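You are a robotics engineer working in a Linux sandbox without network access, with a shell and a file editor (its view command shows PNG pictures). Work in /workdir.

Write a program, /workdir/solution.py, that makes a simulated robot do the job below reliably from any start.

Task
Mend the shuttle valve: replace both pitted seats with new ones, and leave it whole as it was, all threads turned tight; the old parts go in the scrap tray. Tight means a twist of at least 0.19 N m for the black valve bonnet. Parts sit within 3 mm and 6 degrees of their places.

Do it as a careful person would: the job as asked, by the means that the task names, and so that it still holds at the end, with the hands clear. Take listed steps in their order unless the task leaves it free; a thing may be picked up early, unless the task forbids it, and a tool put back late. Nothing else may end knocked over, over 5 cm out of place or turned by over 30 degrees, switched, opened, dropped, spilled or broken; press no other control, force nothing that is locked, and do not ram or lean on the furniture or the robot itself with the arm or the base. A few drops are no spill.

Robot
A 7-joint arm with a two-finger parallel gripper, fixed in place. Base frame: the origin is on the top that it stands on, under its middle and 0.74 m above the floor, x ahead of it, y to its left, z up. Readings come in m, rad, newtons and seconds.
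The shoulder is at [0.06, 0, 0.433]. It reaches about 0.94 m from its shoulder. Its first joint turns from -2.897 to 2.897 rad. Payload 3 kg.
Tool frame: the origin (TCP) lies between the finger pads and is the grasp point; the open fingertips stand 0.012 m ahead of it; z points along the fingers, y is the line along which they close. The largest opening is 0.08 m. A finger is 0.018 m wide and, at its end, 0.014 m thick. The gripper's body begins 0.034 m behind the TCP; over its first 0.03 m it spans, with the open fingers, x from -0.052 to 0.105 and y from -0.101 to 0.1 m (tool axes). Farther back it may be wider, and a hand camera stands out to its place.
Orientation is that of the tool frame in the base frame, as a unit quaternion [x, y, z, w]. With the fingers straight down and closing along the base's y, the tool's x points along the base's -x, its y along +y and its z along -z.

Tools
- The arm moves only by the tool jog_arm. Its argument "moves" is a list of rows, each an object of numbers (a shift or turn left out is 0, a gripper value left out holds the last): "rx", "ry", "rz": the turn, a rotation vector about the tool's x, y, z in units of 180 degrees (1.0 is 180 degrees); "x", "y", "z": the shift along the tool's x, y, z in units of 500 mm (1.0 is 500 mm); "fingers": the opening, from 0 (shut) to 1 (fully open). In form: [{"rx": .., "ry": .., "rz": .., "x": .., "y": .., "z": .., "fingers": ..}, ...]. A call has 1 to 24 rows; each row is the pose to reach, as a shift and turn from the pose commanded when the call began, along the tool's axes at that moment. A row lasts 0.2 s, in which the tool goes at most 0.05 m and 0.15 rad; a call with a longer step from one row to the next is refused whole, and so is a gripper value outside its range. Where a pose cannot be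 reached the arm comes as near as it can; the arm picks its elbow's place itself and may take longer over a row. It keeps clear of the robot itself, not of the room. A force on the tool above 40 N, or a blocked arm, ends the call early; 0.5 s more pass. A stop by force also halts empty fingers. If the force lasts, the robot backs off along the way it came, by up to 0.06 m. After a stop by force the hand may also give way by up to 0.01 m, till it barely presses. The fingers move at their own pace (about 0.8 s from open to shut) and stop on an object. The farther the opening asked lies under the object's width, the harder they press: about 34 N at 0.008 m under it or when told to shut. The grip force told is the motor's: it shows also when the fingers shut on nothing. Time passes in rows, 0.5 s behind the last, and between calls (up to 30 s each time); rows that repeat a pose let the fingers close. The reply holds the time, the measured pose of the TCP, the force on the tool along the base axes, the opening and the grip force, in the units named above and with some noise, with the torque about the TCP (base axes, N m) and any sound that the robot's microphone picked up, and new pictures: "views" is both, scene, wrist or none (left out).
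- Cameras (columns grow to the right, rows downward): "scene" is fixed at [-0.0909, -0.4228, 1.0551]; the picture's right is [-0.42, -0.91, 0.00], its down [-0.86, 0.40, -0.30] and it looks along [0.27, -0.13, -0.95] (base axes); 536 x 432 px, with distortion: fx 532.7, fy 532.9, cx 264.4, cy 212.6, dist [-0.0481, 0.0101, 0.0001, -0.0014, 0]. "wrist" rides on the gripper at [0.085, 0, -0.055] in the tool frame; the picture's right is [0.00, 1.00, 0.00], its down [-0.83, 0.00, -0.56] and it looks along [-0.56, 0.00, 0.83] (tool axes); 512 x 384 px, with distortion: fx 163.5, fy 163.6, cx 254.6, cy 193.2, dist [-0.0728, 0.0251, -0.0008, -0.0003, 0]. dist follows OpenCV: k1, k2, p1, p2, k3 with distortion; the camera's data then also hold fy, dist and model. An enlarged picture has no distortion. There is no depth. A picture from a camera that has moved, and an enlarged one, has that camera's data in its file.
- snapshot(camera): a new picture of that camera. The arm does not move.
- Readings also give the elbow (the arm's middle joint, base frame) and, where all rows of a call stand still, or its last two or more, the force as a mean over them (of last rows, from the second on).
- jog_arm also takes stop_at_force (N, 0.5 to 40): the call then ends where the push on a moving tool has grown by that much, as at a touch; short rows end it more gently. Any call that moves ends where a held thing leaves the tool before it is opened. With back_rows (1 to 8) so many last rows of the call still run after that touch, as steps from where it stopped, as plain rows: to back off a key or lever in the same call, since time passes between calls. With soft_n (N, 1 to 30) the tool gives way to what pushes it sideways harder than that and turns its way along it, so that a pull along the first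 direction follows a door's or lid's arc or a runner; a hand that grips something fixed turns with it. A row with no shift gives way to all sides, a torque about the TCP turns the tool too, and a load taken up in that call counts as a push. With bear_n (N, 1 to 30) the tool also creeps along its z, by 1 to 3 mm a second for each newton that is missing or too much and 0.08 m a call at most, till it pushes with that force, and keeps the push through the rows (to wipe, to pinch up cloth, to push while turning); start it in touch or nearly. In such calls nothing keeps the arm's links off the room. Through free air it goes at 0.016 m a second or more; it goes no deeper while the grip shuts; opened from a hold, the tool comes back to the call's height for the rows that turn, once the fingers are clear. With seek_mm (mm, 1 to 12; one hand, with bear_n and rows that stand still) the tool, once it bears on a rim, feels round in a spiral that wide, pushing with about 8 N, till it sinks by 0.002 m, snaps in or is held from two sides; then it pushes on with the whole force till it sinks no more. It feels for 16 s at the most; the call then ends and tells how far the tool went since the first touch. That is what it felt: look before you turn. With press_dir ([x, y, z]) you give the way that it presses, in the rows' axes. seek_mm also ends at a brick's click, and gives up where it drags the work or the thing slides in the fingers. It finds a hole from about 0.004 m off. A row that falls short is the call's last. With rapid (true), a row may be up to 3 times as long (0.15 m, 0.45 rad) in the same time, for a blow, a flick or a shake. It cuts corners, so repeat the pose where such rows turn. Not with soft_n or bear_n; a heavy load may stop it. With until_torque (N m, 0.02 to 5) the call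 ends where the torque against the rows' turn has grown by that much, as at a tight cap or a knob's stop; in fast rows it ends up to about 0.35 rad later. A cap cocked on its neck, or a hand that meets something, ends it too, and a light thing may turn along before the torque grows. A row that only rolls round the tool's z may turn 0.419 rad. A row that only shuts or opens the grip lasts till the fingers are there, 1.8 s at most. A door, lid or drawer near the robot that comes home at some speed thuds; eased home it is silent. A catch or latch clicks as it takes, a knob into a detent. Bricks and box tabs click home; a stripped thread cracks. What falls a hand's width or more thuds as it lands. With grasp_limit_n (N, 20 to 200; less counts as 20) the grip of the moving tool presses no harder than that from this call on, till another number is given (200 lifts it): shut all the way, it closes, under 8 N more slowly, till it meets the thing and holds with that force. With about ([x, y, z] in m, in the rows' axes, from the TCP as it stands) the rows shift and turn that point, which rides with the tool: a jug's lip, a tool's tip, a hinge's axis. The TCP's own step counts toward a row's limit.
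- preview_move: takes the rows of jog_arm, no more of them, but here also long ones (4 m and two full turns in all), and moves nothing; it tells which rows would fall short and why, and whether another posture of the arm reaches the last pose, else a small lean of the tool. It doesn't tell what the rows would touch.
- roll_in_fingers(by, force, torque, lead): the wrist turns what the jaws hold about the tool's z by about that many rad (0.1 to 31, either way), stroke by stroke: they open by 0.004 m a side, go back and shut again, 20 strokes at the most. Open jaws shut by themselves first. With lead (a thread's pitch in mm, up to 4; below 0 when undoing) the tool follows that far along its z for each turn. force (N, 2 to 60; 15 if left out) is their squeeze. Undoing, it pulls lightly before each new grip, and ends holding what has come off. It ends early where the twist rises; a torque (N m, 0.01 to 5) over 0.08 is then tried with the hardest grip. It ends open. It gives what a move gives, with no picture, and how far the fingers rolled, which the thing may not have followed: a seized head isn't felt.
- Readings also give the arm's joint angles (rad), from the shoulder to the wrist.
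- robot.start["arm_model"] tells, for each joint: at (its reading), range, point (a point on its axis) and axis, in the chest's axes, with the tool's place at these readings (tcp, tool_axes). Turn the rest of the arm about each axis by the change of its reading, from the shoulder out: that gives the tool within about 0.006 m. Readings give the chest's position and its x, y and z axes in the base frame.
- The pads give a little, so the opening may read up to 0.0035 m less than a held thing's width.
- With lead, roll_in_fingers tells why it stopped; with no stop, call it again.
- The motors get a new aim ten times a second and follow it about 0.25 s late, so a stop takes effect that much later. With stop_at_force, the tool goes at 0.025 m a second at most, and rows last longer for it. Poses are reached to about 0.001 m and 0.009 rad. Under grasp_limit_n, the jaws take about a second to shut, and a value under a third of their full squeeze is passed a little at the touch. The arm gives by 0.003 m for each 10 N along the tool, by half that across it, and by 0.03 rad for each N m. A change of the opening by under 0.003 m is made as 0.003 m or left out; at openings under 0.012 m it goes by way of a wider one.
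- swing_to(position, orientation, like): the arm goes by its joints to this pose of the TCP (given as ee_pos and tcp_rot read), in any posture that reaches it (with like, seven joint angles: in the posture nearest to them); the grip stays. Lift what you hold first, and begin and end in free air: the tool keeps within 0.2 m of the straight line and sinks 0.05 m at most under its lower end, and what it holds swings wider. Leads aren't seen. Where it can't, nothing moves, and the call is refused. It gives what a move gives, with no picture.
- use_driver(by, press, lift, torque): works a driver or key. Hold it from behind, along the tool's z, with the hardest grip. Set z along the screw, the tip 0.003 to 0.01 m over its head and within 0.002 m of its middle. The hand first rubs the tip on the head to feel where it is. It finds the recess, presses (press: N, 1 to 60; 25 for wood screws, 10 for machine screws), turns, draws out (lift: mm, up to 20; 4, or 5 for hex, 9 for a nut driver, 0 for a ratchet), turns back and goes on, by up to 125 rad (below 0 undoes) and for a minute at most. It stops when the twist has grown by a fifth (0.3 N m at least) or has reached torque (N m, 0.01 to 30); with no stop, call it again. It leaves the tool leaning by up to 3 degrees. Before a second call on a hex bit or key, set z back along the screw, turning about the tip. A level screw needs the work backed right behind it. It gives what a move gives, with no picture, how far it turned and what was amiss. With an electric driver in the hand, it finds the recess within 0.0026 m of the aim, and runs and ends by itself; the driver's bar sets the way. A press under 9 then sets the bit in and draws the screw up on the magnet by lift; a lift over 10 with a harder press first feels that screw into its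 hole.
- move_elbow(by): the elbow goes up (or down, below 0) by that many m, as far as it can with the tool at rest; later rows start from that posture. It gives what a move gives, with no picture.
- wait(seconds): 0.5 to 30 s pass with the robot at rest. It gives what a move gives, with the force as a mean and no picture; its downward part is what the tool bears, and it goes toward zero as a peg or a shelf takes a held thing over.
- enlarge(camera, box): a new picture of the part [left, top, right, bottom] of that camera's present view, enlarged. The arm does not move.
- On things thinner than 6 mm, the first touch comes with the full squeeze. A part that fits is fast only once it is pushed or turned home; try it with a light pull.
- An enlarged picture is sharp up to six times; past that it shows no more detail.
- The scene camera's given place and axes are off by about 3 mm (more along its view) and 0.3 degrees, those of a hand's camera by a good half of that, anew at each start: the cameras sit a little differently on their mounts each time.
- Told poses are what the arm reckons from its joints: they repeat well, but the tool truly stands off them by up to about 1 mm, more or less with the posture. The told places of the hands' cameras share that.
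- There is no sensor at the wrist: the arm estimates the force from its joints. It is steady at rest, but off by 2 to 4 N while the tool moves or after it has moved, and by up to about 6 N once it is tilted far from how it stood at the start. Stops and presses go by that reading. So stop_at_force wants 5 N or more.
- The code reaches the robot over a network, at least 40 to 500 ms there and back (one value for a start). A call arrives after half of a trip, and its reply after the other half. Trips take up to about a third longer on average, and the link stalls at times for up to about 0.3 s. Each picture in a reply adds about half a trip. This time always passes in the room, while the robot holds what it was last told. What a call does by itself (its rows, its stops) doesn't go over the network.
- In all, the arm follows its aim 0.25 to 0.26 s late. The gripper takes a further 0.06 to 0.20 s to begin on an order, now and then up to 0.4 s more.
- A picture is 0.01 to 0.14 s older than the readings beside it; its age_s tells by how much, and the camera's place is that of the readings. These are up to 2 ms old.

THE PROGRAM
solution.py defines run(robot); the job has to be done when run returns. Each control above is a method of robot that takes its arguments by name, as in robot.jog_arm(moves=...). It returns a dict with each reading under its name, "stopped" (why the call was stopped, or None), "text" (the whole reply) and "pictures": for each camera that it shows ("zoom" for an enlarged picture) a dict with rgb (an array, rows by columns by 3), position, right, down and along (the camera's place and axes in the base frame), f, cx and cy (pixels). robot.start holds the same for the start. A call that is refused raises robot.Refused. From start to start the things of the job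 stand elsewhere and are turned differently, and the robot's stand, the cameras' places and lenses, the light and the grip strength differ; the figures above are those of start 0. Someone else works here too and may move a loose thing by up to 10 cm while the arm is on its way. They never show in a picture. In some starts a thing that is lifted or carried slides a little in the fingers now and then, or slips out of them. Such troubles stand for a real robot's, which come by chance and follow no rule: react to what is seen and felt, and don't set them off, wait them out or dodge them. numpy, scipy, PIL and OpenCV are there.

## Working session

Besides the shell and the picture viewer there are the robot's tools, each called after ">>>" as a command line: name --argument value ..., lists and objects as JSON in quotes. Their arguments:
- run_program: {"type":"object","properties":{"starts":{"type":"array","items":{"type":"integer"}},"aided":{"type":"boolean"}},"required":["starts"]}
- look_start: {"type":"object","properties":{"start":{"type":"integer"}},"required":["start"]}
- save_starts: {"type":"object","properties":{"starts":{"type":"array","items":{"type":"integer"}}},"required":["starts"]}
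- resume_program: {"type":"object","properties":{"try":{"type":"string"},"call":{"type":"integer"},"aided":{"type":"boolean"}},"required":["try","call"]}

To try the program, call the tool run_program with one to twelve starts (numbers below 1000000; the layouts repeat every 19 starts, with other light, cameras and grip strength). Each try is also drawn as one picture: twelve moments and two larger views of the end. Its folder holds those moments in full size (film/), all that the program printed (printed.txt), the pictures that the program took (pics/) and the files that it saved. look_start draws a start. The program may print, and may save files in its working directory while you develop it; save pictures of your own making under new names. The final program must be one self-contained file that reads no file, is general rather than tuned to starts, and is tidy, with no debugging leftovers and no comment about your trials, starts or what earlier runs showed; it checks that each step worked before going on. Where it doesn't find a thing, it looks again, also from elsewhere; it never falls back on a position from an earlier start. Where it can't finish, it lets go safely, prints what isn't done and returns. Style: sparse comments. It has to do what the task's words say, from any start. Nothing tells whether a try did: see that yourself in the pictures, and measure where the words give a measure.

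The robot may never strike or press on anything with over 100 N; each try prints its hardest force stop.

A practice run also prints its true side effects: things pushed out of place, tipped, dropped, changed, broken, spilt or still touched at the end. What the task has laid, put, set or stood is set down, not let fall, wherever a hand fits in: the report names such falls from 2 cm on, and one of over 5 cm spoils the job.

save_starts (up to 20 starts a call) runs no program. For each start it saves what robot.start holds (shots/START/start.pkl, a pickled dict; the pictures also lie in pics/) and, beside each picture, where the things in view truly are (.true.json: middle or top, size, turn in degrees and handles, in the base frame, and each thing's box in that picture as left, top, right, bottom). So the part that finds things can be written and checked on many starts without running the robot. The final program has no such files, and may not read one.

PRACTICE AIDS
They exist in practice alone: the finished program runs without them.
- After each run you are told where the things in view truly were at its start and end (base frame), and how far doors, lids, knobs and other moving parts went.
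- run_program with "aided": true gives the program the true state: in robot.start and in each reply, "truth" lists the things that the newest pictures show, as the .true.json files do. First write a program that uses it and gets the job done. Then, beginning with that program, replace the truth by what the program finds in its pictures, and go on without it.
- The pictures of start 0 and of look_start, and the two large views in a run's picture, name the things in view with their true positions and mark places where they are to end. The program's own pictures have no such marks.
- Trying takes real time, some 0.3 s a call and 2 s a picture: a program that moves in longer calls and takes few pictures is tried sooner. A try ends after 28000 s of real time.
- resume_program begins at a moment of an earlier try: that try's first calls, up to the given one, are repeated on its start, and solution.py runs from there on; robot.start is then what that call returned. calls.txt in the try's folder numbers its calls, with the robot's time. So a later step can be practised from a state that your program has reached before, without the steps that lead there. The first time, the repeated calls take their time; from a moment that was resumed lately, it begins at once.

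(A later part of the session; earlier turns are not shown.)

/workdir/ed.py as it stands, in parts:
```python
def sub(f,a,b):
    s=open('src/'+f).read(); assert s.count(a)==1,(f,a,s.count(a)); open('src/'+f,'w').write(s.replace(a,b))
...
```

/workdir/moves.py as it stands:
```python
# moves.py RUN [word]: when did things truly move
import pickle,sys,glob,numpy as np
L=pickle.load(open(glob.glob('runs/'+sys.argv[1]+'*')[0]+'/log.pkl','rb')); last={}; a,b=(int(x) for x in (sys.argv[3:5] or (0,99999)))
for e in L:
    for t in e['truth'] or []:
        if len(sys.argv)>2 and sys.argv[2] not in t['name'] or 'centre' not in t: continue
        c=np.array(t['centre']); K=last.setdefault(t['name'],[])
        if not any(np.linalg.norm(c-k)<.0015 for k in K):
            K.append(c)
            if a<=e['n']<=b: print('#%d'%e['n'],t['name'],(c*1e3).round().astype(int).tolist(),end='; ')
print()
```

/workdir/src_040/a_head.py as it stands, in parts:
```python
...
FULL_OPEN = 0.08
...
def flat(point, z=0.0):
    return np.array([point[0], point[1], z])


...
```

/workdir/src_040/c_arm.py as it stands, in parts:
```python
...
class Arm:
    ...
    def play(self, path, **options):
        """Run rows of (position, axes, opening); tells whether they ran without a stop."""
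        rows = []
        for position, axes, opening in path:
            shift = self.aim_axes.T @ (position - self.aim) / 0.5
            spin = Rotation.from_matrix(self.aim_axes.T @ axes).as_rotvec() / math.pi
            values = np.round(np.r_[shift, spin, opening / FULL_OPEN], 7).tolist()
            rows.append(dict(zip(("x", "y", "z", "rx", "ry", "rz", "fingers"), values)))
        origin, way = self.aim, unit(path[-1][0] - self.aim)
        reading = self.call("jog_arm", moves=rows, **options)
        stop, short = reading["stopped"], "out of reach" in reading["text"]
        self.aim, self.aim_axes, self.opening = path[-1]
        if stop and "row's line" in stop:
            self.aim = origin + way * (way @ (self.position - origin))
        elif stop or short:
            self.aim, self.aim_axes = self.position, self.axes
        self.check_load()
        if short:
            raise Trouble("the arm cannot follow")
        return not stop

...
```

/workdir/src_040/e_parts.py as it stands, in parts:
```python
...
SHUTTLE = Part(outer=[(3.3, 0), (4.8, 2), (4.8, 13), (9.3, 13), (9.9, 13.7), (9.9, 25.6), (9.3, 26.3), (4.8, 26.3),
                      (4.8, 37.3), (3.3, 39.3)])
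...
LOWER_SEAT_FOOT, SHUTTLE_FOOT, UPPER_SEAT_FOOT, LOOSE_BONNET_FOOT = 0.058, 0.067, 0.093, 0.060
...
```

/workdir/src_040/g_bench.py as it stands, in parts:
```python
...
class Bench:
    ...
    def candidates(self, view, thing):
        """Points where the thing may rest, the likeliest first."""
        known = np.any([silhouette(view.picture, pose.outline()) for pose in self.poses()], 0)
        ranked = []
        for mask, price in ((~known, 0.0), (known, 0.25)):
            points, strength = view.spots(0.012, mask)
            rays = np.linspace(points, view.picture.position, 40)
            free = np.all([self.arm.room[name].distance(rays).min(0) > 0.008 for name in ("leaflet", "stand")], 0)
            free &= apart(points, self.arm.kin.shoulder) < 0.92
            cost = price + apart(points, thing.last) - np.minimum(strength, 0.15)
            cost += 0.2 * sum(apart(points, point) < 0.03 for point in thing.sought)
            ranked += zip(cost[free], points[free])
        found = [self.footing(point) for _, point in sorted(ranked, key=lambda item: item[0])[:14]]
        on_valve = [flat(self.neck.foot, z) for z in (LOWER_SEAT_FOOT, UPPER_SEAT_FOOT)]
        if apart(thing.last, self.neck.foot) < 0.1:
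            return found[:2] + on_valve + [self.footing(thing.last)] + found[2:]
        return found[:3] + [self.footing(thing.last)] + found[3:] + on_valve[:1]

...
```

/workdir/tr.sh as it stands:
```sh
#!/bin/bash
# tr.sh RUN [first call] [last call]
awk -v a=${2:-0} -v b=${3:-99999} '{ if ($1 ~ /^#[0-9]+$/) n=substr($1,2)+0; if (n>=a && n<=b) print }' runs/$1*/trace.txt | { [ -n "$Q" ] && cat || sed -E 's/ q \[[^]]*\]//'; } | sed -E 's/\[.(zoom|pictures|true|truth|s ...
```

>>> run_program --starts '[312,313,314,315,316,317,318,319,320,321,322,323]' --aided true

```text
start 312: the program ran to its end; ended at 582 s after 359 calls; force stops 0; side effects: none; picture: runs/041_start312/film.png
truly, at the start (base frame, m): new seat middle [0.689, 0.447, 0.011], turned 85.0 degrees; new seat middle [0.433, 0.234, 0.011], turned 147.0 degrees; black valve bonnet middle [0.31, 0.255, 0.099], turned 180.0 degrees; red bonnet cap middle [0.31, 0.255, 0.139], turned 180.0 degrees; scrap tray top [0.764, 0.176, 0.004], turned -174.0 degrees; scrap tray middle [0.764, 0.176, 0.014], turned -174.0 degrees; shuttle valve leaflet middle [0.508, -0.133, 0.133], turned 173.0 degrees
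truly, at the end (base frame, m): black valve bonnet middle [0.31, 0.255, 0.099], turned -50.0 degrees; red bonnet cap middle [0.31, 0.255, 0.139], turned -50.0 degrees; pitted seat middle [0.737, 0.188, 0.015], turned 176.0 degrees; pitted seat middle [0.742, 0.145, 0.015], turned 142.0 degrees; scrap tray top [0.764, 0.176, 0.004], turned -174.0 degrees; scrap tray middle [0.764, 0.176, 0.014], turned -174.0 degrees; shuttle valve leaflet middle [0.508, -0.133, 0.133], turned 173.0 degrees
!! pick shuttle a part slipped out of the fingers # 192
found shuttle [490.0, 266.0, 25.0] tilt 0 # 201
The valve is mended.

start 313: the program ran to its end; ended at 664 s after 410 calls; force stops 0; side effects: none; picture: runs/041_start313/film.png
truly, at the start (base frame, m): new seat middle [0.381, 0.327, 0.011], turned -176.0 degrees; new seat middle [0.682, 0.424, 0.011], turned -125.0 degrees; black valve bonnet middle [0.392, 0.117, 0.099], turned -135.0 degrees; red bonnet cap middle [0.392, 0.117, 0.139], turned -135.0 degrees; scrap tray top [0.825, 0.298, 0.004], turned -143.0 degrees
truly, at the end (base frame, m): black valve bonnet middle [0.392, 0.117, 0.099], turned -130.0 degrees; red bonnet cap middle [0.392, 0.117, 0.139], turned -130.0 degrees; pitted seat middle [0.816, 0.29, 0.015], turned -18.0 degrees; pitted seat middle [0.788, 0.267, 0.015], turned 153.0 degrees; scrap tray top [0.825, 0.298, 0.004], turned -143.0 degrees; scrap tray middle [0.825, 0.298, 0.014], turned -143.0 degrees; shuttle valve leaflet middle [0.653, -0.063, 0.133], turned -132.0 degrees
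!! pick shuttle a part slipped out of the fingers # 117
found shuttle [396.0, 118.0, 81.0] tilt 0 # 168
found shuttle [394.0, 117.0, 85.0] tilt 0 # 187
The valve is mended.

start 314: the program ran to its end; ended at 559 s after 339 calls; force stops 0; side effects: none; picture: runs/041_start314/film.png
truly, at the start (base frame, m): new seat middle [0.269, -0.248, 0.011], turned 151.0 degrees; new seat middle [0.049, -0.535, 0.011], turned -91.0 degrees; black valve bonnet middle [0.145, -0.69, 0.099], turned -90.0 degrees; red bonnet cap middle [0.145, -0.69, 0.139], turned -90.0 degrees; scrap tray top [0.014, -0.369, 0.004], turned -48.0 degrees; scrap tray middle [0.014, -0.369, 0.014], turned -48.0 degrees
truly, at the end (base frame, m): black valve bonnet middle [0.145, -0.69, 0.099], turned -110.0 degrees; red bonnet cap middle [0.145, -0.69, 0.139], turned -110.0 degrees; pitted seat middle [0.001, -0.397, 0.015], turned -153.0 degrees; pitted seat middle [0.029, -0.388, 0.015], turned -87.0 degrees; scrap tray top [0.014, -0.369, 0.004], turned -48.0 degrees; scrap tray middle [0.014, -0.369, 0.014], turned -48.0 degrees
The valve is mended.

start 315: the program ran to its end; ended at 668 s after 373 calls; force stops 0; side effects: none; picture: runs/041_start315/film.png
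truly, at the start (base frame, m): new seat middle [0.221, 0.702, 0.011], turned -95.0 degrees; new seat middle [0.252, 0.52, 0.011], turned -175.0 degrees; black valve bonnet middle [0.145, 0.31, 0.099], turned -90.0 degrees; red bonnet cap middle [0.145, 0.31, 0.139], turned -90.0 degrees; scrap tray top [0.014, 0.585, 0.004], turned 177.0 degrees; scrap tray middle [0.014, 0.585, 0.014], turned 177.0 degrees
truly, at the end (base frame, m): black valve bonnet middle [0.145, 0.31, 0.099], turned 60.0 degrees; red bonnet cap middle [0.145, 0.31, 0.139], turned 60.0 degrees; pitted seat middle [0.05, 0.584, 0.015], turned -163.0 degrees; pitted seat middle [-0.011, 0.587, 0.015], turned -94.0 degrees; scrap tray top [0.014, 0.585, 0.004], turned 177.0 degrees; scrap tray middle [0.014, 0.585, 0.014], turned 177.0 degrees; shuttle valve leaflet middle [0.406, 0.563, 0.133], turned -94.0 degrees
found new upper seat [174.0, 663.0, 11.0] tilt 0 # 229
The valve is mended.

start 316: the program ran to its end; ended at 710 s after 446 calls; force stops 0; side effects: none; picture: runs/041_start316/film.png
truly, at the start (base frame, m): new seat middle [0.087, -0.573, 0.011], turned 55.0 degrees; new seat middle [0.19, -0.36, 0.011], turned -102.0 degrees; black valve bonnet middle [0.145, -0.69, 0.099], turned -90.0 degrees; red bonnet cap middle [0.145, -0.69, 0.139], turned -90.0 degrees; scrap tray top [0.273, -0.154, 0.004], turned -74.0 degrees; shuttle valve leaflet middle [0.403, -0.585, 0.133], turned -69.0 degrees; scrap tray middle [0.273, -0.154, 0.014], turned -74.0 degrees
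truly, at the end (base frame, m): black valve bonnet middle [0.145, -0.69, 0.099], turned -100.0 degrees; red bonnet cap middle [0.145, -0.69, 0.139], turned -100.0 degrees; pitted seat middle [0.306, -0.17, 0.015], turned 0.0 degrees; pitted seat middle [0.289, -0.207, 0.015], turned -116.0 degrees; scrap tray top [0.273, -0.154, 0.004], turned -74.0 degrees; scrap tray middle [0.273, -0.154, 0.014], turned -74.0 degrees; shuttle valve leaflet middle [0.403, -0.585, 0.133], turned -69.0 degrees
!! discard old upper seat a part slipped out of the fingers # 94
found old upper seat [143.0, -687.0, 110.0] tilt 29 # 128
!! pick shuttle a part slipped out of the fingers # 250
found shuttle [206.0, -567.0, 10.0] tilt 90 # 259
The valve is mended.

start 317: the program ran to its end; ended at 690 s after 359 calls; force stops 0; side effects: none; picture: runs/041_start317/film.png
truly, at the start (base frame, m): new seat middle [0.323, -0.552, 0.011], turned 151.0 degrees; new seat middle [0.323, -0.366, 0.011], turned 147.0 degrees; black valve bonnet middle [0.152, -0.286, 0.099], turned 135.0 degrees; red bonnet cap middle [0.152, -0.286, 0.139], turned 135.0 degrees; scrap tray top [0.4, -0.725, 0.004], turned 159.0 degrees
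truly, at the end (base frame, m): black valve bonnet middle [0.152, -0.286, 0.099], turned 160.0 degrees; red bonnet cap middle [0.152, -0.286, 0.139], turned 160.0 degrees; pitted seat middle [0.378, -0.716, 0.015], turned -130.0 degrees; pitted seat middle [0.387, -0.69, 0.015], turned 104.0 degrees; scrap tray top [0.4, -0.725, 0.004], turned 159.0 degrees; scrap tray middle [0.4, -0.725, 0.014], turned 159.0 degrees; shuttle valve leaflet middle [0.0, -0.58, 0.133], turned 154.0 degrees
The valve is mended.

start 318: the program ran to its end; ended at 528 s after 321 calls; force stops 0; side effects: none; picture: runs/041_start318/film.png
truly, at the start (base frame, m): new seat middle [0.184, -0.65, 0.011], turned 109.0 degrees; new seat middle [0.042, -0.531, 0.011], turned -123.0 degrees; black valve bonnet middle [0.308, -0.668, 0.099], turned -45.0 degrees; red bonnet cap middle [0.308, -0.668, 0.139], turned -45.0 degrees; scrap tray top [0.219, -0.418, 0.004], turned 83.0 degrees; shuttle valve leaflet middle [0.497, -0.287, 0.133], turned -52.0 degrees
truly, at the end (base frame, m): black valve bonnet middle [0.308, -0.668, 0.099], turned -60.0 degrees; red bonnet cap middle [0.308, -0.668, 0.139], turned -60.0 degrees; pitted seat middle [0.221, -0.394, 0.015], turned -43.0 degrees; pitted seat middle [0.215, -0.443, 0.015], turned -52.0 degrees; scrap tray top [0.219, -0.418, 0.004], turned 83.0 degrees; scrap tray middle [0.219, -0.418, 0.014], turned 83.0 degrees; shuttle valve leaflet middle [0.497, -0.287, 0.133], turned -52.0 degrees
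The valve is mended.

start 319: the program ran to its end; ended at 539 s after 340 calls; force stops 0; side effects: none; picture: runs/041_start319/film.png
truly, at the start (base frame, m): new seat middle [0.295, 0.168, 0.011], turned -159.0 degrees; new seat middle [0.273, 0.227, 0.011], turned 29.0 degrees; black valve bonnet middle [0.527, 0.449, 0.099], turned 45.0 degrees; red bonnet cap middle [0.527, 0.449, 0.139], turned 45.0 degrees; scrap tray top [0.501, 0.192, 0.004], turned 111.0 degrees; scrap tray middle [0.501, 0.192, 0.014], turned 111.0 degrees
truly, at the end (base frame, m): black valve bonnet middle [0.527, 0.449, 0.099], turned 150.0 degrees; red bonnet cap middle [0.527, 0.449, 0.139], turned 150.0 degrees; pitted seat middle [0.493, 0.213, 0.015], turned 26.0 degrees; pitted seat middle [0.518, 0.147, 0.015], turned 16.0 degrees; scrap tray top [0.501, 0.192, 0.004], turned 111.0 degrees; scrap tray middle [0.501, 0.192, 0.014], turned 111.0 degrees
The valve is mended.

start 320: the program ran to its end; ended at 1 s after 2 calls; force stops 0; side effects: none; picture: runs/041_start320/film.png
truly, at the start (base frame, m): new seat middle [0.125, 0.788, 0.011], turned -47.0 degrees; new seat middle [0.18, 0.487, 0.011], turned -22.0 degrees; black valve bonnet middle [0.145, 0.36, 0.099], turned -90.0 degrees; red bonnet cap middle [0.145, 0.36, 0.139], turned -90.0 degrees; scrap tray top [0.298, 0.634, 0.004], turned -174.0 degrees
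truly, at the end (base frame, m): new seat middle [0.125, 0.788, 0.011], turned -47.0 degrees; new seat middle [0.18, 0.487, 0.011], turned -22.0 degrees; black valve bonnet middle [0.145, 0.36, 0.099], turned -90.0 degrees; red bonnet cap middle [0.145, 0.36, 0.139], turned -90.0 degrees; scrap tray top [0.298, 0.634, 0.004], turned -174.0 degrees
Not done, from finding the things on: 1.00125 is not a number from 0 to 1.

start 321: the program ran to its end; ended at 545 s after 342 calls; force stops 0; side effects: none; picture: runs/041_start321/film.png
truly, at the start (base frame, m): new seat middle [0.182, -0.468, 0.011], turned -46.0 degrees; new seat middle [0.109, -0.263, 0.011], turned -24.0 degrees; black valve bonnet middle [0.145, -0.69, 0.099], turned -90.0 degrees; red bonnet cap middle [0.145, -0.69, 0.139], turned -90.0 degrees; scrap tray top [0.21, -0.304, 0.004], turned -89.0 degrees; scrap tray middle [0.21, -0.304, 0.014], turned -89.0 degrees; shuttle valve leaflet middle [0.462, -0.601, 0.133], turned -87.0 degrees
truly, at the end (base frame, m): black valve bonnet middle [0.145, -0.69, 0.099], turned 10.0 degrees; red bonnet cap middle [0.145, -0.69, 0.139], turned 10.0 degrees; pitted seat middle [0.182, -0.33, 0.015], turned -89.0 degrees; pitted seat middle [0.225, -0.33, 0.015], turned -69.0 degrees; scrap tray top [0.21, -0.304, 0.004], turned -89.0 degrees; scrap tray middle [0.21, -0.304, 0.014], turned -89.0 degrees; shuttle valve leaflet middle [0.462, -0.601, 0.133], turned -87.0 degrees
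The valve is mended.

start 322: the program ran to its end; ended at 600 s after 314 calls; force stops 0; side effects: none; picture: runs/041_start322/film.png
truly, at the start (base frame, m): new seat middle [0.4, 0.52, 0.011], turned 32.0 degrees; new seat middle [0.197, 0.761, 0.011], turned 106.0 degrees; black valve bonnet middle [0.195, 0.36, 0.099], turned -90.0 degrees; red bonnet cap middle [0.195, 0.36, 0.139], turned -90.0 degrees; scrap tray top [0.058, 0.604, 0.004], turned 139.0 degrees
truly, at the end (base frame, m): pitted seat middle [0.041, 0.62, 0.015], turned -71.0 degrees; pitted seat middle [0.077, 0.589, 0.015], turned -71.0 degrees; scrap tray top [0.058, 0.604, 0.004], turned 139.0 degrees; scrap tray middle [0.058, 0.604, 0.014], turned 139.0 degrees
The valve is mended.

start 323: the program ran to its end; ended at 614 s after 375 calls; force stops 0; side effects: none; picture: runs/041_start323/film.png
truly, at the start (base frame, m): new seat middle [0.02, -0.413, 0.011], turned -48.0 degrees; new seat middle [0.147, -0.275, 0.011], turned 82.0 degrees; black valve bonnet middle [0.145, -0.69, 0.099], turned -90.0 degrees; red bonnet cap middle [0.145, -0.69, 0.139], turned -90.0 degrees; scrap tray top [0.287, -0.236, 0.004], turned -125.0 degrees; shuttle valve leaflet middle [0.489, -0.419, 0.133], turned -90.0 degrees; scrap tray middle [0.287, -0.236, 0.014], turned -125.0 degrees
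truly, at the end (base frame, m): black valve bonnet middle [0.145, -0.69, 0.099], turned 10.0 degrees; red bonnet cap middle [0.145, -0.69, 0.139], turned 10.0 degrees; pitted seat middle [0.291, -0.253, 0.015], turned -115.0 degrees; pitted seat middle [0.259, -0.275, 0.015], turned -46.0 degrees; scrap tray top [0.287, -0.236, 0.004], turned -125.0 degrees; scrap tray middle [0.287, -0.236, 0.014], turned -125.0 degrees; shuttle valve leaflet middle [0.489, -0.419, 0.133], turned -90.0 degrees
!! pick shuttle a part slipped out of the fingers # 197
found shuttle [239.0, -373.0, 10.0] tilt 90 # 207
The valve is mended.
```

```bash
cd /workdir; Q=1 W=260 ./tr.sh 041_start320 0 5; echo; grep -c REFUSED runs/04*/trace.txt | grep -v ":0"; python moves.py 041_start322 "black" | tail -c 200; python moves.py 041_start313 shuttle 100 230 | cut -c1-400; W=120 ./tr.sh 041_start313 112 200 | grep -v "wait\|ANY\|sup 0.[0-3]" | cut -c1-110
```

```text
== survey
 REFUSED swing_to it found no way there; nothing moved
 REFUSED jog_arm 1.00125 is not a number from 0 to 1
== withdraw

runs/041_start315/trace.txt:7
runs/041_start317/trace.txt:5
runs/041_start320/trace.txt:2
#4 black valve bonnet [195, 360, 99]; #72 black valve bonnet [40, 400, 156]; #79 black valve bonnet [40, 400, 44]; #234 black valve bonnet [195, 361, 190]; #242 black valve bonnet [195, 360, 105]; 
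#202 brass shuttle [513, 249, 65]; #212 brass shuttle [513, 251, 25]; 
 #112 jog_a [0.3929,0.1163,0.1263] F [2.5,-1.4,1.0] g 0.0293  
 #113 jog_a [0.3937,0.1166,0.1058] F [1.5,-3.5,-1.2] g 0.0293  
 #114 jog_a [0.3938,0.1166,0.1059] F [1.6,-3.6,-1.3] g 0.0088  
 #115 jog_a [0.3934,0.1165,0.1206] F [1.6,-2.3,-1.5] g 0.0088  
 #116 jog_a [0.3932,0.1166,0.1733] F [-0.3,-1.7,-1.4] g 0.0 stopped in row 5: the held thing left the tool; th
!! pick a part slipped out of the fingers
== withdraw
 #118 jog_a [0.3929,0.1166,0.2001] F [0.9,-3.2,0.3] g 0.0  
== doubt 
 #119 jog_a [0.393,0.1167,0.2] F [1.1,-3.2,0.3] g 0.0799  
== search shuttle
 #120 swing [0.4376,0.132,0.3405] F [0.8,-2.2,1.0] g 0.0799  
 match SHUTTLE sup 0.54 foot [378.3,337.7,2.8] d [-0.9,0.1,0.8] tilt 31.9 yaw -79.9 g/b 0.94 
 match SHUTTLE sup 0.69 foot [394.1,116.2,61.0] d [0.7,0.2,0.0] tilt 0.0 yaw -0.0 g/b 2.13 
== inspect shuttle 
 #126 swing [0.3941,0.1164,0.1804] F [1.8,-2.1,0.8] g 0.0799  
 match SHUTTLE sup 0.44 foot [396.2,117.7,61.4] d [-0.9,-0.1,0.1] tilt 0.0 yaw -0.2 g/b 2.03 
 #129 swing [0.4373,0.132,0.3399] F [3.5,-2.5,0.9] g 0.0799  
 match SHUTTLE sup 0.47 foot [362.4,92.4,16.3] d [-0.4,-0.2,-0.6] tilt 85.3 yaw -132.2 g/b 0.97 
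 match SHUTTLE sup 0.47 foot [377.3,337.0,3.6] d [-2.4,-0.3,1.2] tilt 33.8 yaw -71.9 g/b 0.94 
 match SHUTTLE sup 0.51 foot [406.0,107.5,94.1] d [-1.4,-1.5,0.4] tilt 21.9 yaw 142.0 g/b 1.92 
 match SHUTTLE sup 0.45 foot [416.5,144.7,17.4] d [-0.1,-0.0,-0.5] tilt 89.2 yaw 45.8 g/b 0.97 
 match SHUTTLE sup 0.61 foot [379.3,339.5,0.5] d [0.9,-1.1,-0.5] tilt 33.8 yaw -78.9 g/b 0.94 
 #149 swing [0.4378,0.1323,0.3403] F [0.2,-2.0,0.6] g 0.0799  
 match SHUTTLE sup 0.42 foot [413.1,166.2,15.4] d [0.5,-0.6,-1.5] tilt 86.7 yaw -44.6 g/b 0.96 
 match SHUTTLE sup 0.48 foot [380.1,334.2,2.3] d [-0.1,-0.6,1.1] tilt 23.3 yaw -81.7 g/b 0.94 
 match SHUTTLE sup 0.57 foot [391.5,114.5,92.4] d [-0.4,0.1,-0.6] tilt 21.7 yaw 55.3 g/b 2.00 
 match SHUTTLE sup 0.45 foot [364.8,86.0,16.9] d [-0.1,-0.2,0.2] tilt 86.4 yaw -134.0 g/b 0.97 
 match SHUTTLE sup 0.42 foot [394.6,325.3,1.3] d [0.0,0.7,-0.2] tilt 24.8 yaw -166.5 g/b 0.94 
 match SHUTTLE sup 0.46 foot [801.1,273.9,5.6] d [-0.2,0.1,-0.3] tilt 41.6 yaw -156.1 g/b 1.55 
 match SHUTTLE sup 0.44 foot [690.2,434.8,1.2] d [-0.1,0.4,-0.3] tilt 39.0 yaw -129.5 g/b 0.94 
== pick shuttle 
 #169 jog_a [0.4377,0.1324,0.3402] F [0.2,-1.7,0.7] g 0.0295  
 #170 swing [0.3957,0.1574,0.2198] F [2.2,-0.8,1.9] g 0.0295  
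 #171 swing [0.396,0.1181,0.1908] F [1.0,-1.8,0.5] g 0.0295  
 match SHUTTLE sup 0.47 foot [394.3,114.2,61.5] d [-1.8,-3.5,0.1] tilt 0.0 yaw -0.2 g/b 1.98 
 #174 jog_a [0.3941,0.1138,0.1308] F [2.2,-2.8,1.3] g 0.0295  
 #176 jog_a [0.3942,0.1138,0.1904] F [-0.7,-0.7,-1.5] g 0.0295  
 #177 jog_a [0.3943,0.1138,0.1903] F [-0.7,-0.8,-1.4] g 0.0798  
== search shuttle
 #178 swing [0.402,0.1683,0.2253] F [0.9,-0.9,1.6] g 0.0798  
 #179 swing [0.4375,0.1317,0.3402] F [0.3,-2.9,0.4] g 0.0798  
 match SHUTTLE sup 0.59 foot [378.0,335.4,1.7] d [-0.5,-1.1,0.4] tilt 28.3 yaw -78.2 g/b 0.94 
 match SHUTTLE sup 0.44 foot [366.8,89.5,16.2] d [-0.1,-0.1,-0.7] tilt 86.1 yaw -134.6 g/b 0.96 
 match SHUTTLE sup 0.72 foot [393.6,116.0,62.0] d [0.0,0.3,0.1] tilt 0.0 yaw -0.0 g/b 2.14 
== inspect shuttle 
 #185 swing [0.3936,0.1156,0.181] F [1.4,-0.2,0.4] g 0.0798  
 match SHUTTLE sup 0.72 foot [394.0,116.6,65.8] d [-0.0,0.0,0.1] tilt 0.0 yaw 0.0 g/b 2.02 
== pick shuttle 
 #188 jog_a [0.3936,0.1156,0.1811] F [1.3,-0.2,0.5] g 0.0295  
 #189 swing [0.3936,0.1165,0.1947] F [2.8,-1.6,1.3] g 0.0295  
 match SHUTTLE sup 0.76 foot [393.7,116.1,65.9] d [-0.3,-0.5,0.1] tilt 0.0 yaw 0.1 g/b 2.00 
 #192 jog_a [0.3938,0.116,0.1344] F [0.6,-1.0,0.7] g 0.0295  
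 match SHUTTLE sup 0.65 foot [393.9,116.5,66.3] d [0.2,0.4,0.4] tilt 0.0 yaw 0.1 g/b 1.94 
 #194 jog_a [0.3937,0.1163,0.1256] F [2.5,-1.1,-0.4] g 0.0295  
 #195 jog_a [0.3945,0.1169,0.1054] F [3.2,-1.5,1.2] g 0.0295  
 #196 jog_a [0.3944,0.1169,0.1054] F [3.1,-1.7,1.3] g 0.0087  
 #197 jog_a [0.3938,0.1168,0.1204] F [2.1,-1.9,-1.8] g 0.0087  
 #198 jog_a [0.3935,0.1166,0.1956] F [1.8,-1.9,0.2] g 0.0087  
== insert shuttle 
 #199 swing [0.5135,0.2506,0.1492] F [1.0,-0.6,-0.9] g 0.0088  
```

```bash
cd /workdir && python - <<'P'
from ed import *
sub('c_arm.py','''np.r_[shift, spin, opening / FULL_OPEN], 7)''','''np.r_[shift, spin, np.clip(opening / FULL_OPEN, 0, 1)], 7)''')
sub('g_bench.py','''        on_valve = [flat(self.neck.foot, z) for z in (LOWER_SEAT_FOOT, UPPER_SEAT_FOOT)]
''','''        levels = (SHUTTLE_FOOT, LOWER_SEAT_FOOT) if thing.part is SHUTTLE else (LOWER_SEAT_FOOT, UPPER_SEAT_FOOT)
        on_valve = [flat(self.neck.foot, z) for z in levels]
''')
P
./build.sh debug; grep -h -B1 -A2 REFUSED runs/041_start315/trace.txt | sed -E 's/, /,/g; s/ t [0-9.]+ / /; s/ F \[[^]]*\] Mz [-0-9.]+//' | cut -c1-130 | head -24; grep -h REFUSED runs/0[34]*/trace.txt | sort | uniq -c; grep -l REFUSED runs/0[34]*/trace.txt
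```

```text
  #82 swing [0.1217,0.3856,0.2602] g 0.044 q [2.04,-0.2,-0.68,2.8,-0.53,0.44,-2.15]  
   REFUSED swing_to it found no way there; nothing moved
  #83 jog_a [0.1493,0.3518,0.2429] g 0.044 q [2.0,-0.22,-0.77,2.87,-0.54,0.4,-2.36]  
  #84 jog_a [0.1451,0.3114,0.1985] g 0.044 q [2.1,-0.12,-0.9,2.96,-0.36,0.28,-2.63]  
--
  #106 swing [0.0878,0.4429,0.1443] g 0.0292 q [0.53,0.56,0.82,2.45,-0.61,0.52,-2.33]  
   REFUSED swing_to it found no way there; nothing moved
  #107 jog_a [0.1176,0.387,0.1763] g 0.0292 q [0.2,0.36,1.05,2.68,-0.55,0.42,-2.52]  
  #108 jog_a [0.1418,0.3227,0.1953] g 0.0292 q [-0.52,0.2,1.66,2.9,-0.59,0.32,-2.63]  
--
  #133 swing [0.1422,0.3906,0.1437] g 0.0437 q [0.59,0.37,0.63,2.62,-0.55,0.35,-2.09]  
   REFUSED swing_to it found no way there; nothing moved
  #134 jog_a [0.1426,0.3452,0.1596] g 0.0437 q [0.39,0.24,0.78,2.79,-0.56,0.26,-2.42]  
  #135 jog_a [0.1456,0.3105,0.1702] g 0.0437 q [0.18,0.1,0.98,2.93,-0.5,0.18,-2.72]  
--
  #169 swing [0.2086,0.4036,0.1566] g 0.0229 q [0.5,0.37,0.62,2.53,-0.53,0.44,-0.63]  
   REFUSED swing_to it found no way there; nothing moved
  #170 jog_a [0.1815,0.3644,0.1612] g 0.0229 q [0.27,0.32,0.83,2.68,-0.69,0.37,-1.4]  
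  #171 jog_a [0.1536,0.325,0.1689] g 0.0229 q [-0.02,0.26,1.09,2.83,-0.84,0.3,-2.17]  
--
  #199 swing [0.1651,0.3772,0.1682] g 0.0089 q [0.37,0.33,0.85,2.58,-0.57,0.61,-1.83]  
   REFUSED swing_to it found no way there; nothing moved
  #200 jog_a [0.1524,0.3364,0.1704] g 0.0089 q [0.21,0.22,0.99,2.76,-0.5,0.45,-2.04]  
  #201 jog_a [0.1442,0.3112,0.1948] g 0.0089 q [0.24,-0.15,1.21,2.94,0.5,0.3,-2.88]  
      1    REFUSED jog_arm 1.00125 is not a number from 0 to 1
     43    REFUSED swing_to it found no way there; nothing moved
runs/032_start106/trace.txt
runs/032_start108/trace.txt
runs/033_start201/trace.txt
runs/033_start203/trace.txt
runs/041_start315/trace.txt
runs/041_start317/trace.txt
runs/041_start320/trace.txt
```

>>> run_program --starts '[320,324,325,326,327,328,329,330,331,332,333,334]' --aided true

```text
start 320: the program ran to its end; ended at 7 s after 2 calls; force stops 0; side effects: none; picture: runs/042_start320/film.png
truly, at the start (base frame, m): new seat middle [0.125, 0.788, 0.011], turned -47.0 degrees; new seat middle [0.18, 0.487, 0.011], turned -22.0 degrees; black valve bonnet middle [0.145, 0.36, 0.099], turned -90.0 degrees; red bonnet cap middle [0.145, 0.36, 0.139], turned -90.0 degrees; scrap tray top [0.298, 0.634, 0.004], turned -174.0 degrees
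truly, at the end (base frame, m): new seat middle [0.125, 0.788, 0.011], turned -47.0 degrees; new seat middle [0.18, 0.487, 0.011], turned -22.0 degrees; black valve bonnet middle [0.145, 0.36, 0.099], turned -90.0 degrees; red bonnet cap middle [0.145, 0.36, 0.139], turned -90.0 degrees; scrap tray top [0.298, 0.634, 0.004], turned -174.0 degrees
!! survey the arm cannot follow # 1
Not done, from finding the things on: the arm cannot follow.

start 324: the program ran to its end; ended at 537 s after 327 calls; force stops 0; side effects: none; picture: runs/042_start324/film.png
truly, at the start (base frame, m): new seat middle [0.326, 0.539, 0.011], turned -98.0 degrees; new seat middle [0.287, 0.302, 0.011], turned 118.0 degrees; black valve bonnet middle [0.255, 0.69, 0.099], turned 90.0 degrees; red bonnet cap middle [0.255, 0.69, 0.139], turned 90.0 degrees; scrap tray top [0.272, 0.19, 0.004], turned 22.0 degrees; shuttle valve leaflet middle [-0.062, 0.464, 0.133], turned 107.0 degrees
truly, at the end (base frame, m): black valve bonnet middle [0.255, 0.69, 0.099], turned 70.0 degrees; red bonnet cap middle [0.255, 0.69, 0.139], turned 70.0 degrees; pitted seat middle [0.305, 0.172, 0.015], turned 2.0 degrees; pitted seat middle [0.315, 0.207, 0.015], turned -19.0 degrees; scrap tray top [0.272, 0.19, 0.004], turned 22.0 degrees; scrap tray middle [0.272, 0.19, 0.014], turned 22.0 degrees
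The valve is mended.

start 325: the program ran to its end; ended at 678 s after 363 calls; force stops 0; side effects: none; picture: runs/042_start325/film.png
truly, at the start (base frame, m): new seat middle [0.631, 0.073, 0.011], turned 37.0 degrees; new seat middle [0.427, 0.103, 0.011], turned 108.0 degrees; black valve bonnet middle [0.64, 0.195, 0.099], turned 0.0 degrees; red bonnet cap middle [0.64, 0.195, 0.139], turned 0.0 degrees; scrap tray top [0.156, 0.278, 0.004], turned -118.0 degrees
truly, at the end (base frame, m): black valve bonnet middle [0.64, 0.195, 0.099], turned 100.0 degrees; red bonnet cap middle [0.64, 0.195, 0.139], turned 100.0 degrees; pitted seat middle [0.156, 0.28, 0.015], turned -138.0 degrees; pitted seat middle [0.173, 0.311, 0.015], turned 111.0 degrees; scrap tray top [0.156, 0.278, 0.004], turned -118.0 degrees; scrap tray middle [0.156, 0.278, 0.014], turned -118.0 degrees
found new upper seat [427.0, 103.0, 11.0] tilt 0 # 62
The valve is mended.

start 326: the program ran to its end; ended at 626 s after 330 calls; force stops 0; side effects: none; picture: runs/042_start326/film.png
truly, at the start (base frame, m): new seat middle [0.165, -0.337, 0.011], turned 86.0 degrees; new seat middle [0.179, -0.421, 0.011], turned 98.0 degrees; black valve bonnet middle [0.145, -0.69, 0.099], turned -90.0 degrees; red bonnet cap middle [0.145, -0.69, 0.139], turned -90.0 degrees; scrap tray top [0.002, -0.33, 0.004], turned -62.0 degrees; scrap tray middle [0.002, -0.33, 0.014], turned -62.0 degrees
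truly, at the end (base frame, m): black valve bonnet middle [0.145, -0.69, 0.099], turned 20.0 degrees; red bonnet cap middle [0.145, -0.69, 0.139], turned 20.0 degrees; pitted seat middle [0.027, -0.346, 0.015], turned 38.0 degrees; pitted seat middle [-0.017, -0.355, 0.015], turned -80.0 degrees; scrap tray top [0.002, -0.33, 0.004], turned -62.0 degrees; scrap tray middle [0.002, -0.33, 0.014], turned -62.0 degrees
The valve is mended.

start 327: the program ran to its end; ended at 640 s after 339 calls; force stops 0; side effects: none; picture: runs/042_start327/film.png
truly, at the start (base frame, m): new seat middle [0.59, 0.411, 0.011], turned -178.0 degrees; new seat middle [0.435, 0.241, 0.011], turned 9.0 degrees; black valve bonnet middle [0.31, 0.255, 0.099], turned 180.0 degrees; red bonnet cap middle [0.31, 0.255, 0.139], turned 180.0 degrees; scrap tray top [0.862, 0.18, 0.004], turned -15.0 degrees; shuttle valve leaflet middle [0.453, -0.015, 0.133], turned 169.0 degrees
truly, at the end (base frame, m): black valve bonnet middle [0.31, 0.255, 0.099], turned -50.0 degrees; red bonnet cap middle [0.31, 0.255, 0.139], turned -50.0 degrees; pitted seat middle [0.83, 0.157, 0.015], turned 145.0 degrees; pitted seat middle [0.814, 0.193, 0.015], turned 35.0 degrees; scrap tray top [0.862, 0.18, 0.004], turned -15.0 degrees; scrap tray middle [0.862, 0.18, 0.014], turned -15.0 degrees; shuttle valve leaflet middle [0.453, -0.015, 0.133], turned 169.0 degrees
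The valve is mended.

start 328: the program ran to its end; ended at 535 s after 330 calls; force stops 0; side effects: none; picture: runs/042_start328/film.png
truly, at the start (base frame, m): new seat middle [0.17, 0.615, 0.011], turned 39.0 degrees; new seat middle [0.315, 0.659, 0.011], turned 33.0 degrees; black valve bonnet middle [0.195, 0.36, 0.099], turned -90.0 degrees; red bonnet cap middle [0.195, 0.36, 0.139], turned -90.0 degrees; scrap tray top [0.329, 0.545, 0.004], turned -85.0 degrees; scrap tray middle [0.329, 0.545, 0.014], turned -85.0 degrees
truly, at the end (base frame, m): black valve bonnet middle [0.195, 0.36, 0.099], turned 150.0 degrees; red bonnet cap middle [0.195, 0.36, 0.139], turned 150.0 degrees; pitted seat middle [0.333, 0.508, 0.015], turned -114.0 degrees; pitted seat middle [0.327, 0.568, 0.015], turned -84.0 degrees; scrap tray top [0.329, 0.545, 0.004], turned -85.0 degrees; scrap tray middle [0.329, 0.545, 0.014], turned -85.0 degrees; shuttle valve leaflet middle [0.575, 0.54, 0.133], turned -83.0 degrees
found new lower seat [220.0, 607.0, 11.0] tilt 0 # 162
The valve is mended.

start 329: the program ran to its end; ended at 575 s after 353 calls; force stops 0; side effects: none; picture: runs/042_start329/film.png
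truly, at the start (base frame, m): new seat middle [0.662, 0.446, 0.011], turned -9.0 degrees; new seat middle [0.637, 0.522, 0.011], turned -95.0 degrees; black valve bonnet middle [0.392, 0.117, 0.099], turned -135.0 degrees; red bonnet cap middle [0.392, 0.117, 0.139], turned -135.0 degrees; scrap tray top [0.844, 0.347, 0.004], turned -138.0 degrees
truly, at the end (base frame, m): black valve bonnet middle [0.392, 0.117, 0.099], turned -10.0 degrees; red bonnet cap middle [0.392, 0.117, 0.139], turned -10.0 degrees; pitted seat middle [0.844, 0.345, 0.015], turned -21.0 degrees; pitted seat middle [0.809, 0.316, 0.015], turned -34.0 degrees; scrap tray top [0.844, 0.347, 0.004], turned -138.0 degrees; scrap tray middle [0.844, 0.347, 0.014], turned -138.0 degrees; shuttle valve leaflet middle [0.843, 0.037, 0.133], turned -124.0 degrees
found new upper seat [542.0, 496.0, 11.0] tilt 0 # 219
The valve is mended.

start 330: the program ran to its end; ended at 553 s after 336 calls; force stops 0; side effects: none; picture: runs/042_start330/film.png
truly, at the start (base frame, m): new seat middle [0.526, 0.077, 0.011], turned 111.0 degrees; new seat middle [0.349, 0.264, 0.011], turned -167.0 degrees; black valve bonnet middle [0.392, 0.117, 0.099], turned -135.0 degrees; red bonnet cap middle [0.392, 0.117, 0.139], turned -135.0 degrees; scrap tray top [0.806, 0.404, 0.004], turned 80.0 degrees
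truly, at the end (base frame, m): black valve bonnet middle [0.392, 0.117, 0.099], turned -130.0 degrees; red bonnet cap middle [0.392, 0.117, 0.139], turned -130.0 degrees; pitted seat middle [0.79, 0.44, 0.015], turned -45.0 degrees; pitted seat middle [0.775, 0.386, 0.015], turned -72.0 degrees; scrap tray top [0.797, 0.411, 0.004], turned 84.0 degrees; scrap tray middle [0.797, 0.411, 0.014], turned 84.0 degrees; shuttle valve leaflet middle [0.815, 0.098, 0.133], turned -130.0 degrees
The valve is mended.

start 331: the program ran to its end; ended at 569 s after 342 calls; force stops 0; side effects: none; picture: runs/042_start331/film.png
truly, at the start (base frame, m): new seat middle [0.689, 0.447, 0.011], turned 85.0 degrees; new seat middle [0.433, 0.234, 0.011], turned 147.0 degrees; black valve bonnet middle [0.31, 0.255, 0.099], turned 180.0 degrees; red bonnet cap middle [0.31, 0.255, 0.139], turned 180.0 degrees; scrap tray top [0.764, 0.176, 0.004], turned -174.0 degrees; scrap tray middle [0.764, 0.176, 0.014], turned -174.0 degrees
truly, at the end (base frame, m): black valve bonnet middle [0.31, 0.255, 0.099], turned -50.0 degrees; red bonnet cap middle [0.31, 0.255, 0.139], turned -50.0 degrees; pitted seat middle [0.739, 0.173, 0.015], turned 166.0 degrees; pitted seat middle [0.742, 0.146, 0.015], turned 145.0 degrees; scrap tray top [0.764, 0.176, 0.004], turned -174.0 degrees; scrap tray middle [0.764, 0.176, 0.014], turned -174.0 degrees; shuttle valve leaflet middle [0.508, -0.133, 0.133], turned 173.0 degrees
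The valve is mended.

start 332: the program ran to its end; ended at 529 s after 326 calls; force stops 0; side effects: none; picture: runs/042_start332/film.png
truly, at the start (base frame, m): new seat middle [0.381, 0.327, 0.011], turned -176.0 degrees; new seat middle [0.682, 0.424, 0.011], turned -125.0 degrees; black valve bonnet middle [0.392, 0.117, 0.099], turned -135.0 degrees; red bonnet cap middle [0.392, 0.117, 0.139], turned -135.0 degrees; scrap tray top [0.825, 0.298, 0.004], turned -143.0 degrees; shuttle valve leaflet middle [0.653, -0.063, 0.133], turned -132.0 degrees
truly, at the end (base frame, m): black valve bonnet middle [0.392, 0.117, 0.099], turned -120.0 degrees; red bonnet cap middle [0.392, 0.117, 0.139], turned -120.0 degrees; pitted seat middle [0.822, 0.273, 0.015], turned -83.0 degrees; pitted seat middle [0.785, 0.267, 0.015], turned 142.0 degrees; scrap tray top [0.825, 0.298, 0.004], turned -143.0 degrees; scrap tray middle [0.825, 0.298, 0.014], turned -143.0 degrees; shuttle valve leaflet middle [0.653, -0.063, 0.133], turned -132.0 degrees
The valve is mended.

start 333: the program ran to its end; ended at 63 s after 61 calls; force stops 0; side effects: none; picture: runs/042_start333/film.png
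truly, at the start (base frame, m): new seat middle [0.269, -0.248, 0.011], turned 151.0 degrees; new seat middle [0.049, -0.535, 0.011], turned -91.0 degrees; black valve bonnet middle [0.145, -0.69, 0.099], turned -90.0 degrees; red bonnet cap middle [0.145, -0.69, 0.139], turned -90.0 degrees; scrap tray top [0.014, -0.369, 0.004], turned -48.0 degrees; shuttle valve leaflet middle [0.518, -0.518, 0.133], turned -106.0 degrees
truly, at the end (base frame, m): new seat middle [0.269, -0.248, 0.011], turned 151.0 degrees; new seat middle [0.049, -0.535, 0.011], turned -91.0 degrees; black valve bonnet middle [0.145, -0.69, 0.099], turned -90.0 degrees; red bonnet cap middle [0.145, -0.69, 0.139], turned -90.0 degrees; scrap tray top [0.014, -0.369, 0.004], turned -48.0 degrees; shuttle valve leaflet middle [0.518, -0.518, 0.133], turned -106.0 degrees
!! survey the shuttle's holder is not to be seen # 61
Not done, from finding the things on: the shuttle's holder is not to be seen.

start 334: the program ran to its end; ended at 668 s after 346 calls; force stops 0; side effects: none; picture: runs/042_start334/film.png
truly, at the start (base frame, m): new seat middle [0.221, 0.702, 0.011], turned -95.0 degrees; new seat middle [0.252, 0.52, 0.011], turned -175.0 degrees; black valve bonnet middle [0.145, 0.31, 0.099], turned -90.0 degrees; red bonnet cap middle [0.145, 0.31, 0.139], turned -90.0 degrees; scrap tray top [0.014, 0.585, 0.004], turned 177.0 degrees
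truly, at the end (base frame, m): black valve bonnet middle [0.145, 0.31, 0.099], turned -60.0 degrees; red bonnet cap middle [0.145, 0.31, 0.139], turned -60.0 degrees; pitted seat middle [0.05, 0.583, 0.015], turned -170.0 degrees; pitted seat middle [-0.01, 0.587, 0.015], turned -93.0 degrees; scrap tray top [0.014, 0.585, 0.004], turned 177.0 degrees; scrap tray middle [0.014, 0.585, 0.014], turned 177.0 degrees; shuttle valve leaflet middle [0.406, 0.563, 0.133], turned -94.0 degrees
The valve is mended.
```

```bash
cd /workdir; Q=1 W=330 ./tr.sh 042_start320 0 5; echo; W=120 ./tr.sh 042_start333 0 30 | grep -v wait | cut -c1-110
```

```text
== survey
 REFUSED swing_to it found no way there; nothing moved
 #1 jog_a [-0.1207,0.4126,0.4734] F [-0.2,0.2,1.3] g 0.0801 q [0.2,-1.37,1.04,2.15,1.15,2.01,0.74]  ["out of reach,approached as far as the arm can: row 19 (row 19: the arm would meet the robot's body; short by "]
!! survey the arm cannot follow
== withdraw

== survey
 #1 swing [0.0183,-0.5277,0.3997] F [-0.1,-0.3,1.6] g 0.08  
== calibrate
 -> True
 #5 swing [0.2774,-0.4832,0.3998] F [0.3,0.8,2.4] g 0.08  
 leaflet 0.41 [ 0.433 -0.492  0.   ] 254
== find_fixture     
 #8 swing [0.0345,-0.3986,0.3398] F [-0.9,-0.2,0.5] g 0.08  
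 match BODY sup 0.42 foot [22.2,-362.6,0.1] d [-14.4,3.3,0.1] tilt 0.0 yaw 131.7 g/b 1.09 
 match HOLDER sup 0.19 foot [135.0,-510.2,0.1] d [-14.5,-20.0,-0.0] tilt 0.0 yaw 116.9 g/b 1.07 
 match HOLDER sup 0.14 foot [133.8,-509.0,0.1] d [-15.7,-18.7,-0.0] tilt 0.0 yaw 116.5 g/b 1.07 
 #14 swing [0.1492,-0.4905,0.34] F [1.1,-1.0,1.1] g 0.08  
 match HOLDER sup 0.21 foot [134.9,-510.6,0.1] d [-14.5,-20.4,0.0] tilt 0.0 yaw 116.6 g/b 1.07 
 match HOLDER sup 0.15 foot [134.5,-511.8,0.1] d [-14.9,-21.5,-0.0] tilt 0.0 yaw 116.2 g/b 1.07 
 #19 swing [0.15,-0.4905,0.3401] F [0.1,0.4,-0.2] g 0.08  
 match HOLDER sup 0.19 foot [134.5,-510.2,0.1] d [-14.9,-19.9,-0.0] tilt 0.0 yaw 116.4 g/b 1.07 
 match HOLDER sup 0.19 foot [134.2,-509.7,0.1] d [-15.3,-19.5,-0.0] tilt 0.0 yaw 116.6 g/b 1.07 
 #24 swing [0.1456,-0.4692,0.3166] F [0.1,0.7,0.2] g 0.08  
 #25 swing [0.1495,-0.4902,0.3402] F [0.5,-0.4,0.8] g 0.08  
 match HOLDER sup 0.21 foot [135.0,-510.0,0.1] d [-14.4,-19.8,-0.0] tilt 0.0 yaw 115.8 g/b 1.07 
 match HOLDER sup 0.18 foot [134.3,-509.3,0.1] d [-15.2,-19.0,-0.0] tilt 0.0 yaw 116.4 g/b 1.07 
 #30 swing [0.0997,-0.5143,0.3673] F [1.2,-0.2,0.7] g 0.08  
```

>>> save_starts --starts '[320,301]'

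```text
shots/320: start.pkl, pics/000_scene.true.json, pics/000_wrist.true.json
shots/301: start.pkl, pics/000_scene.true.json, pics/000_wrist.true.json
```

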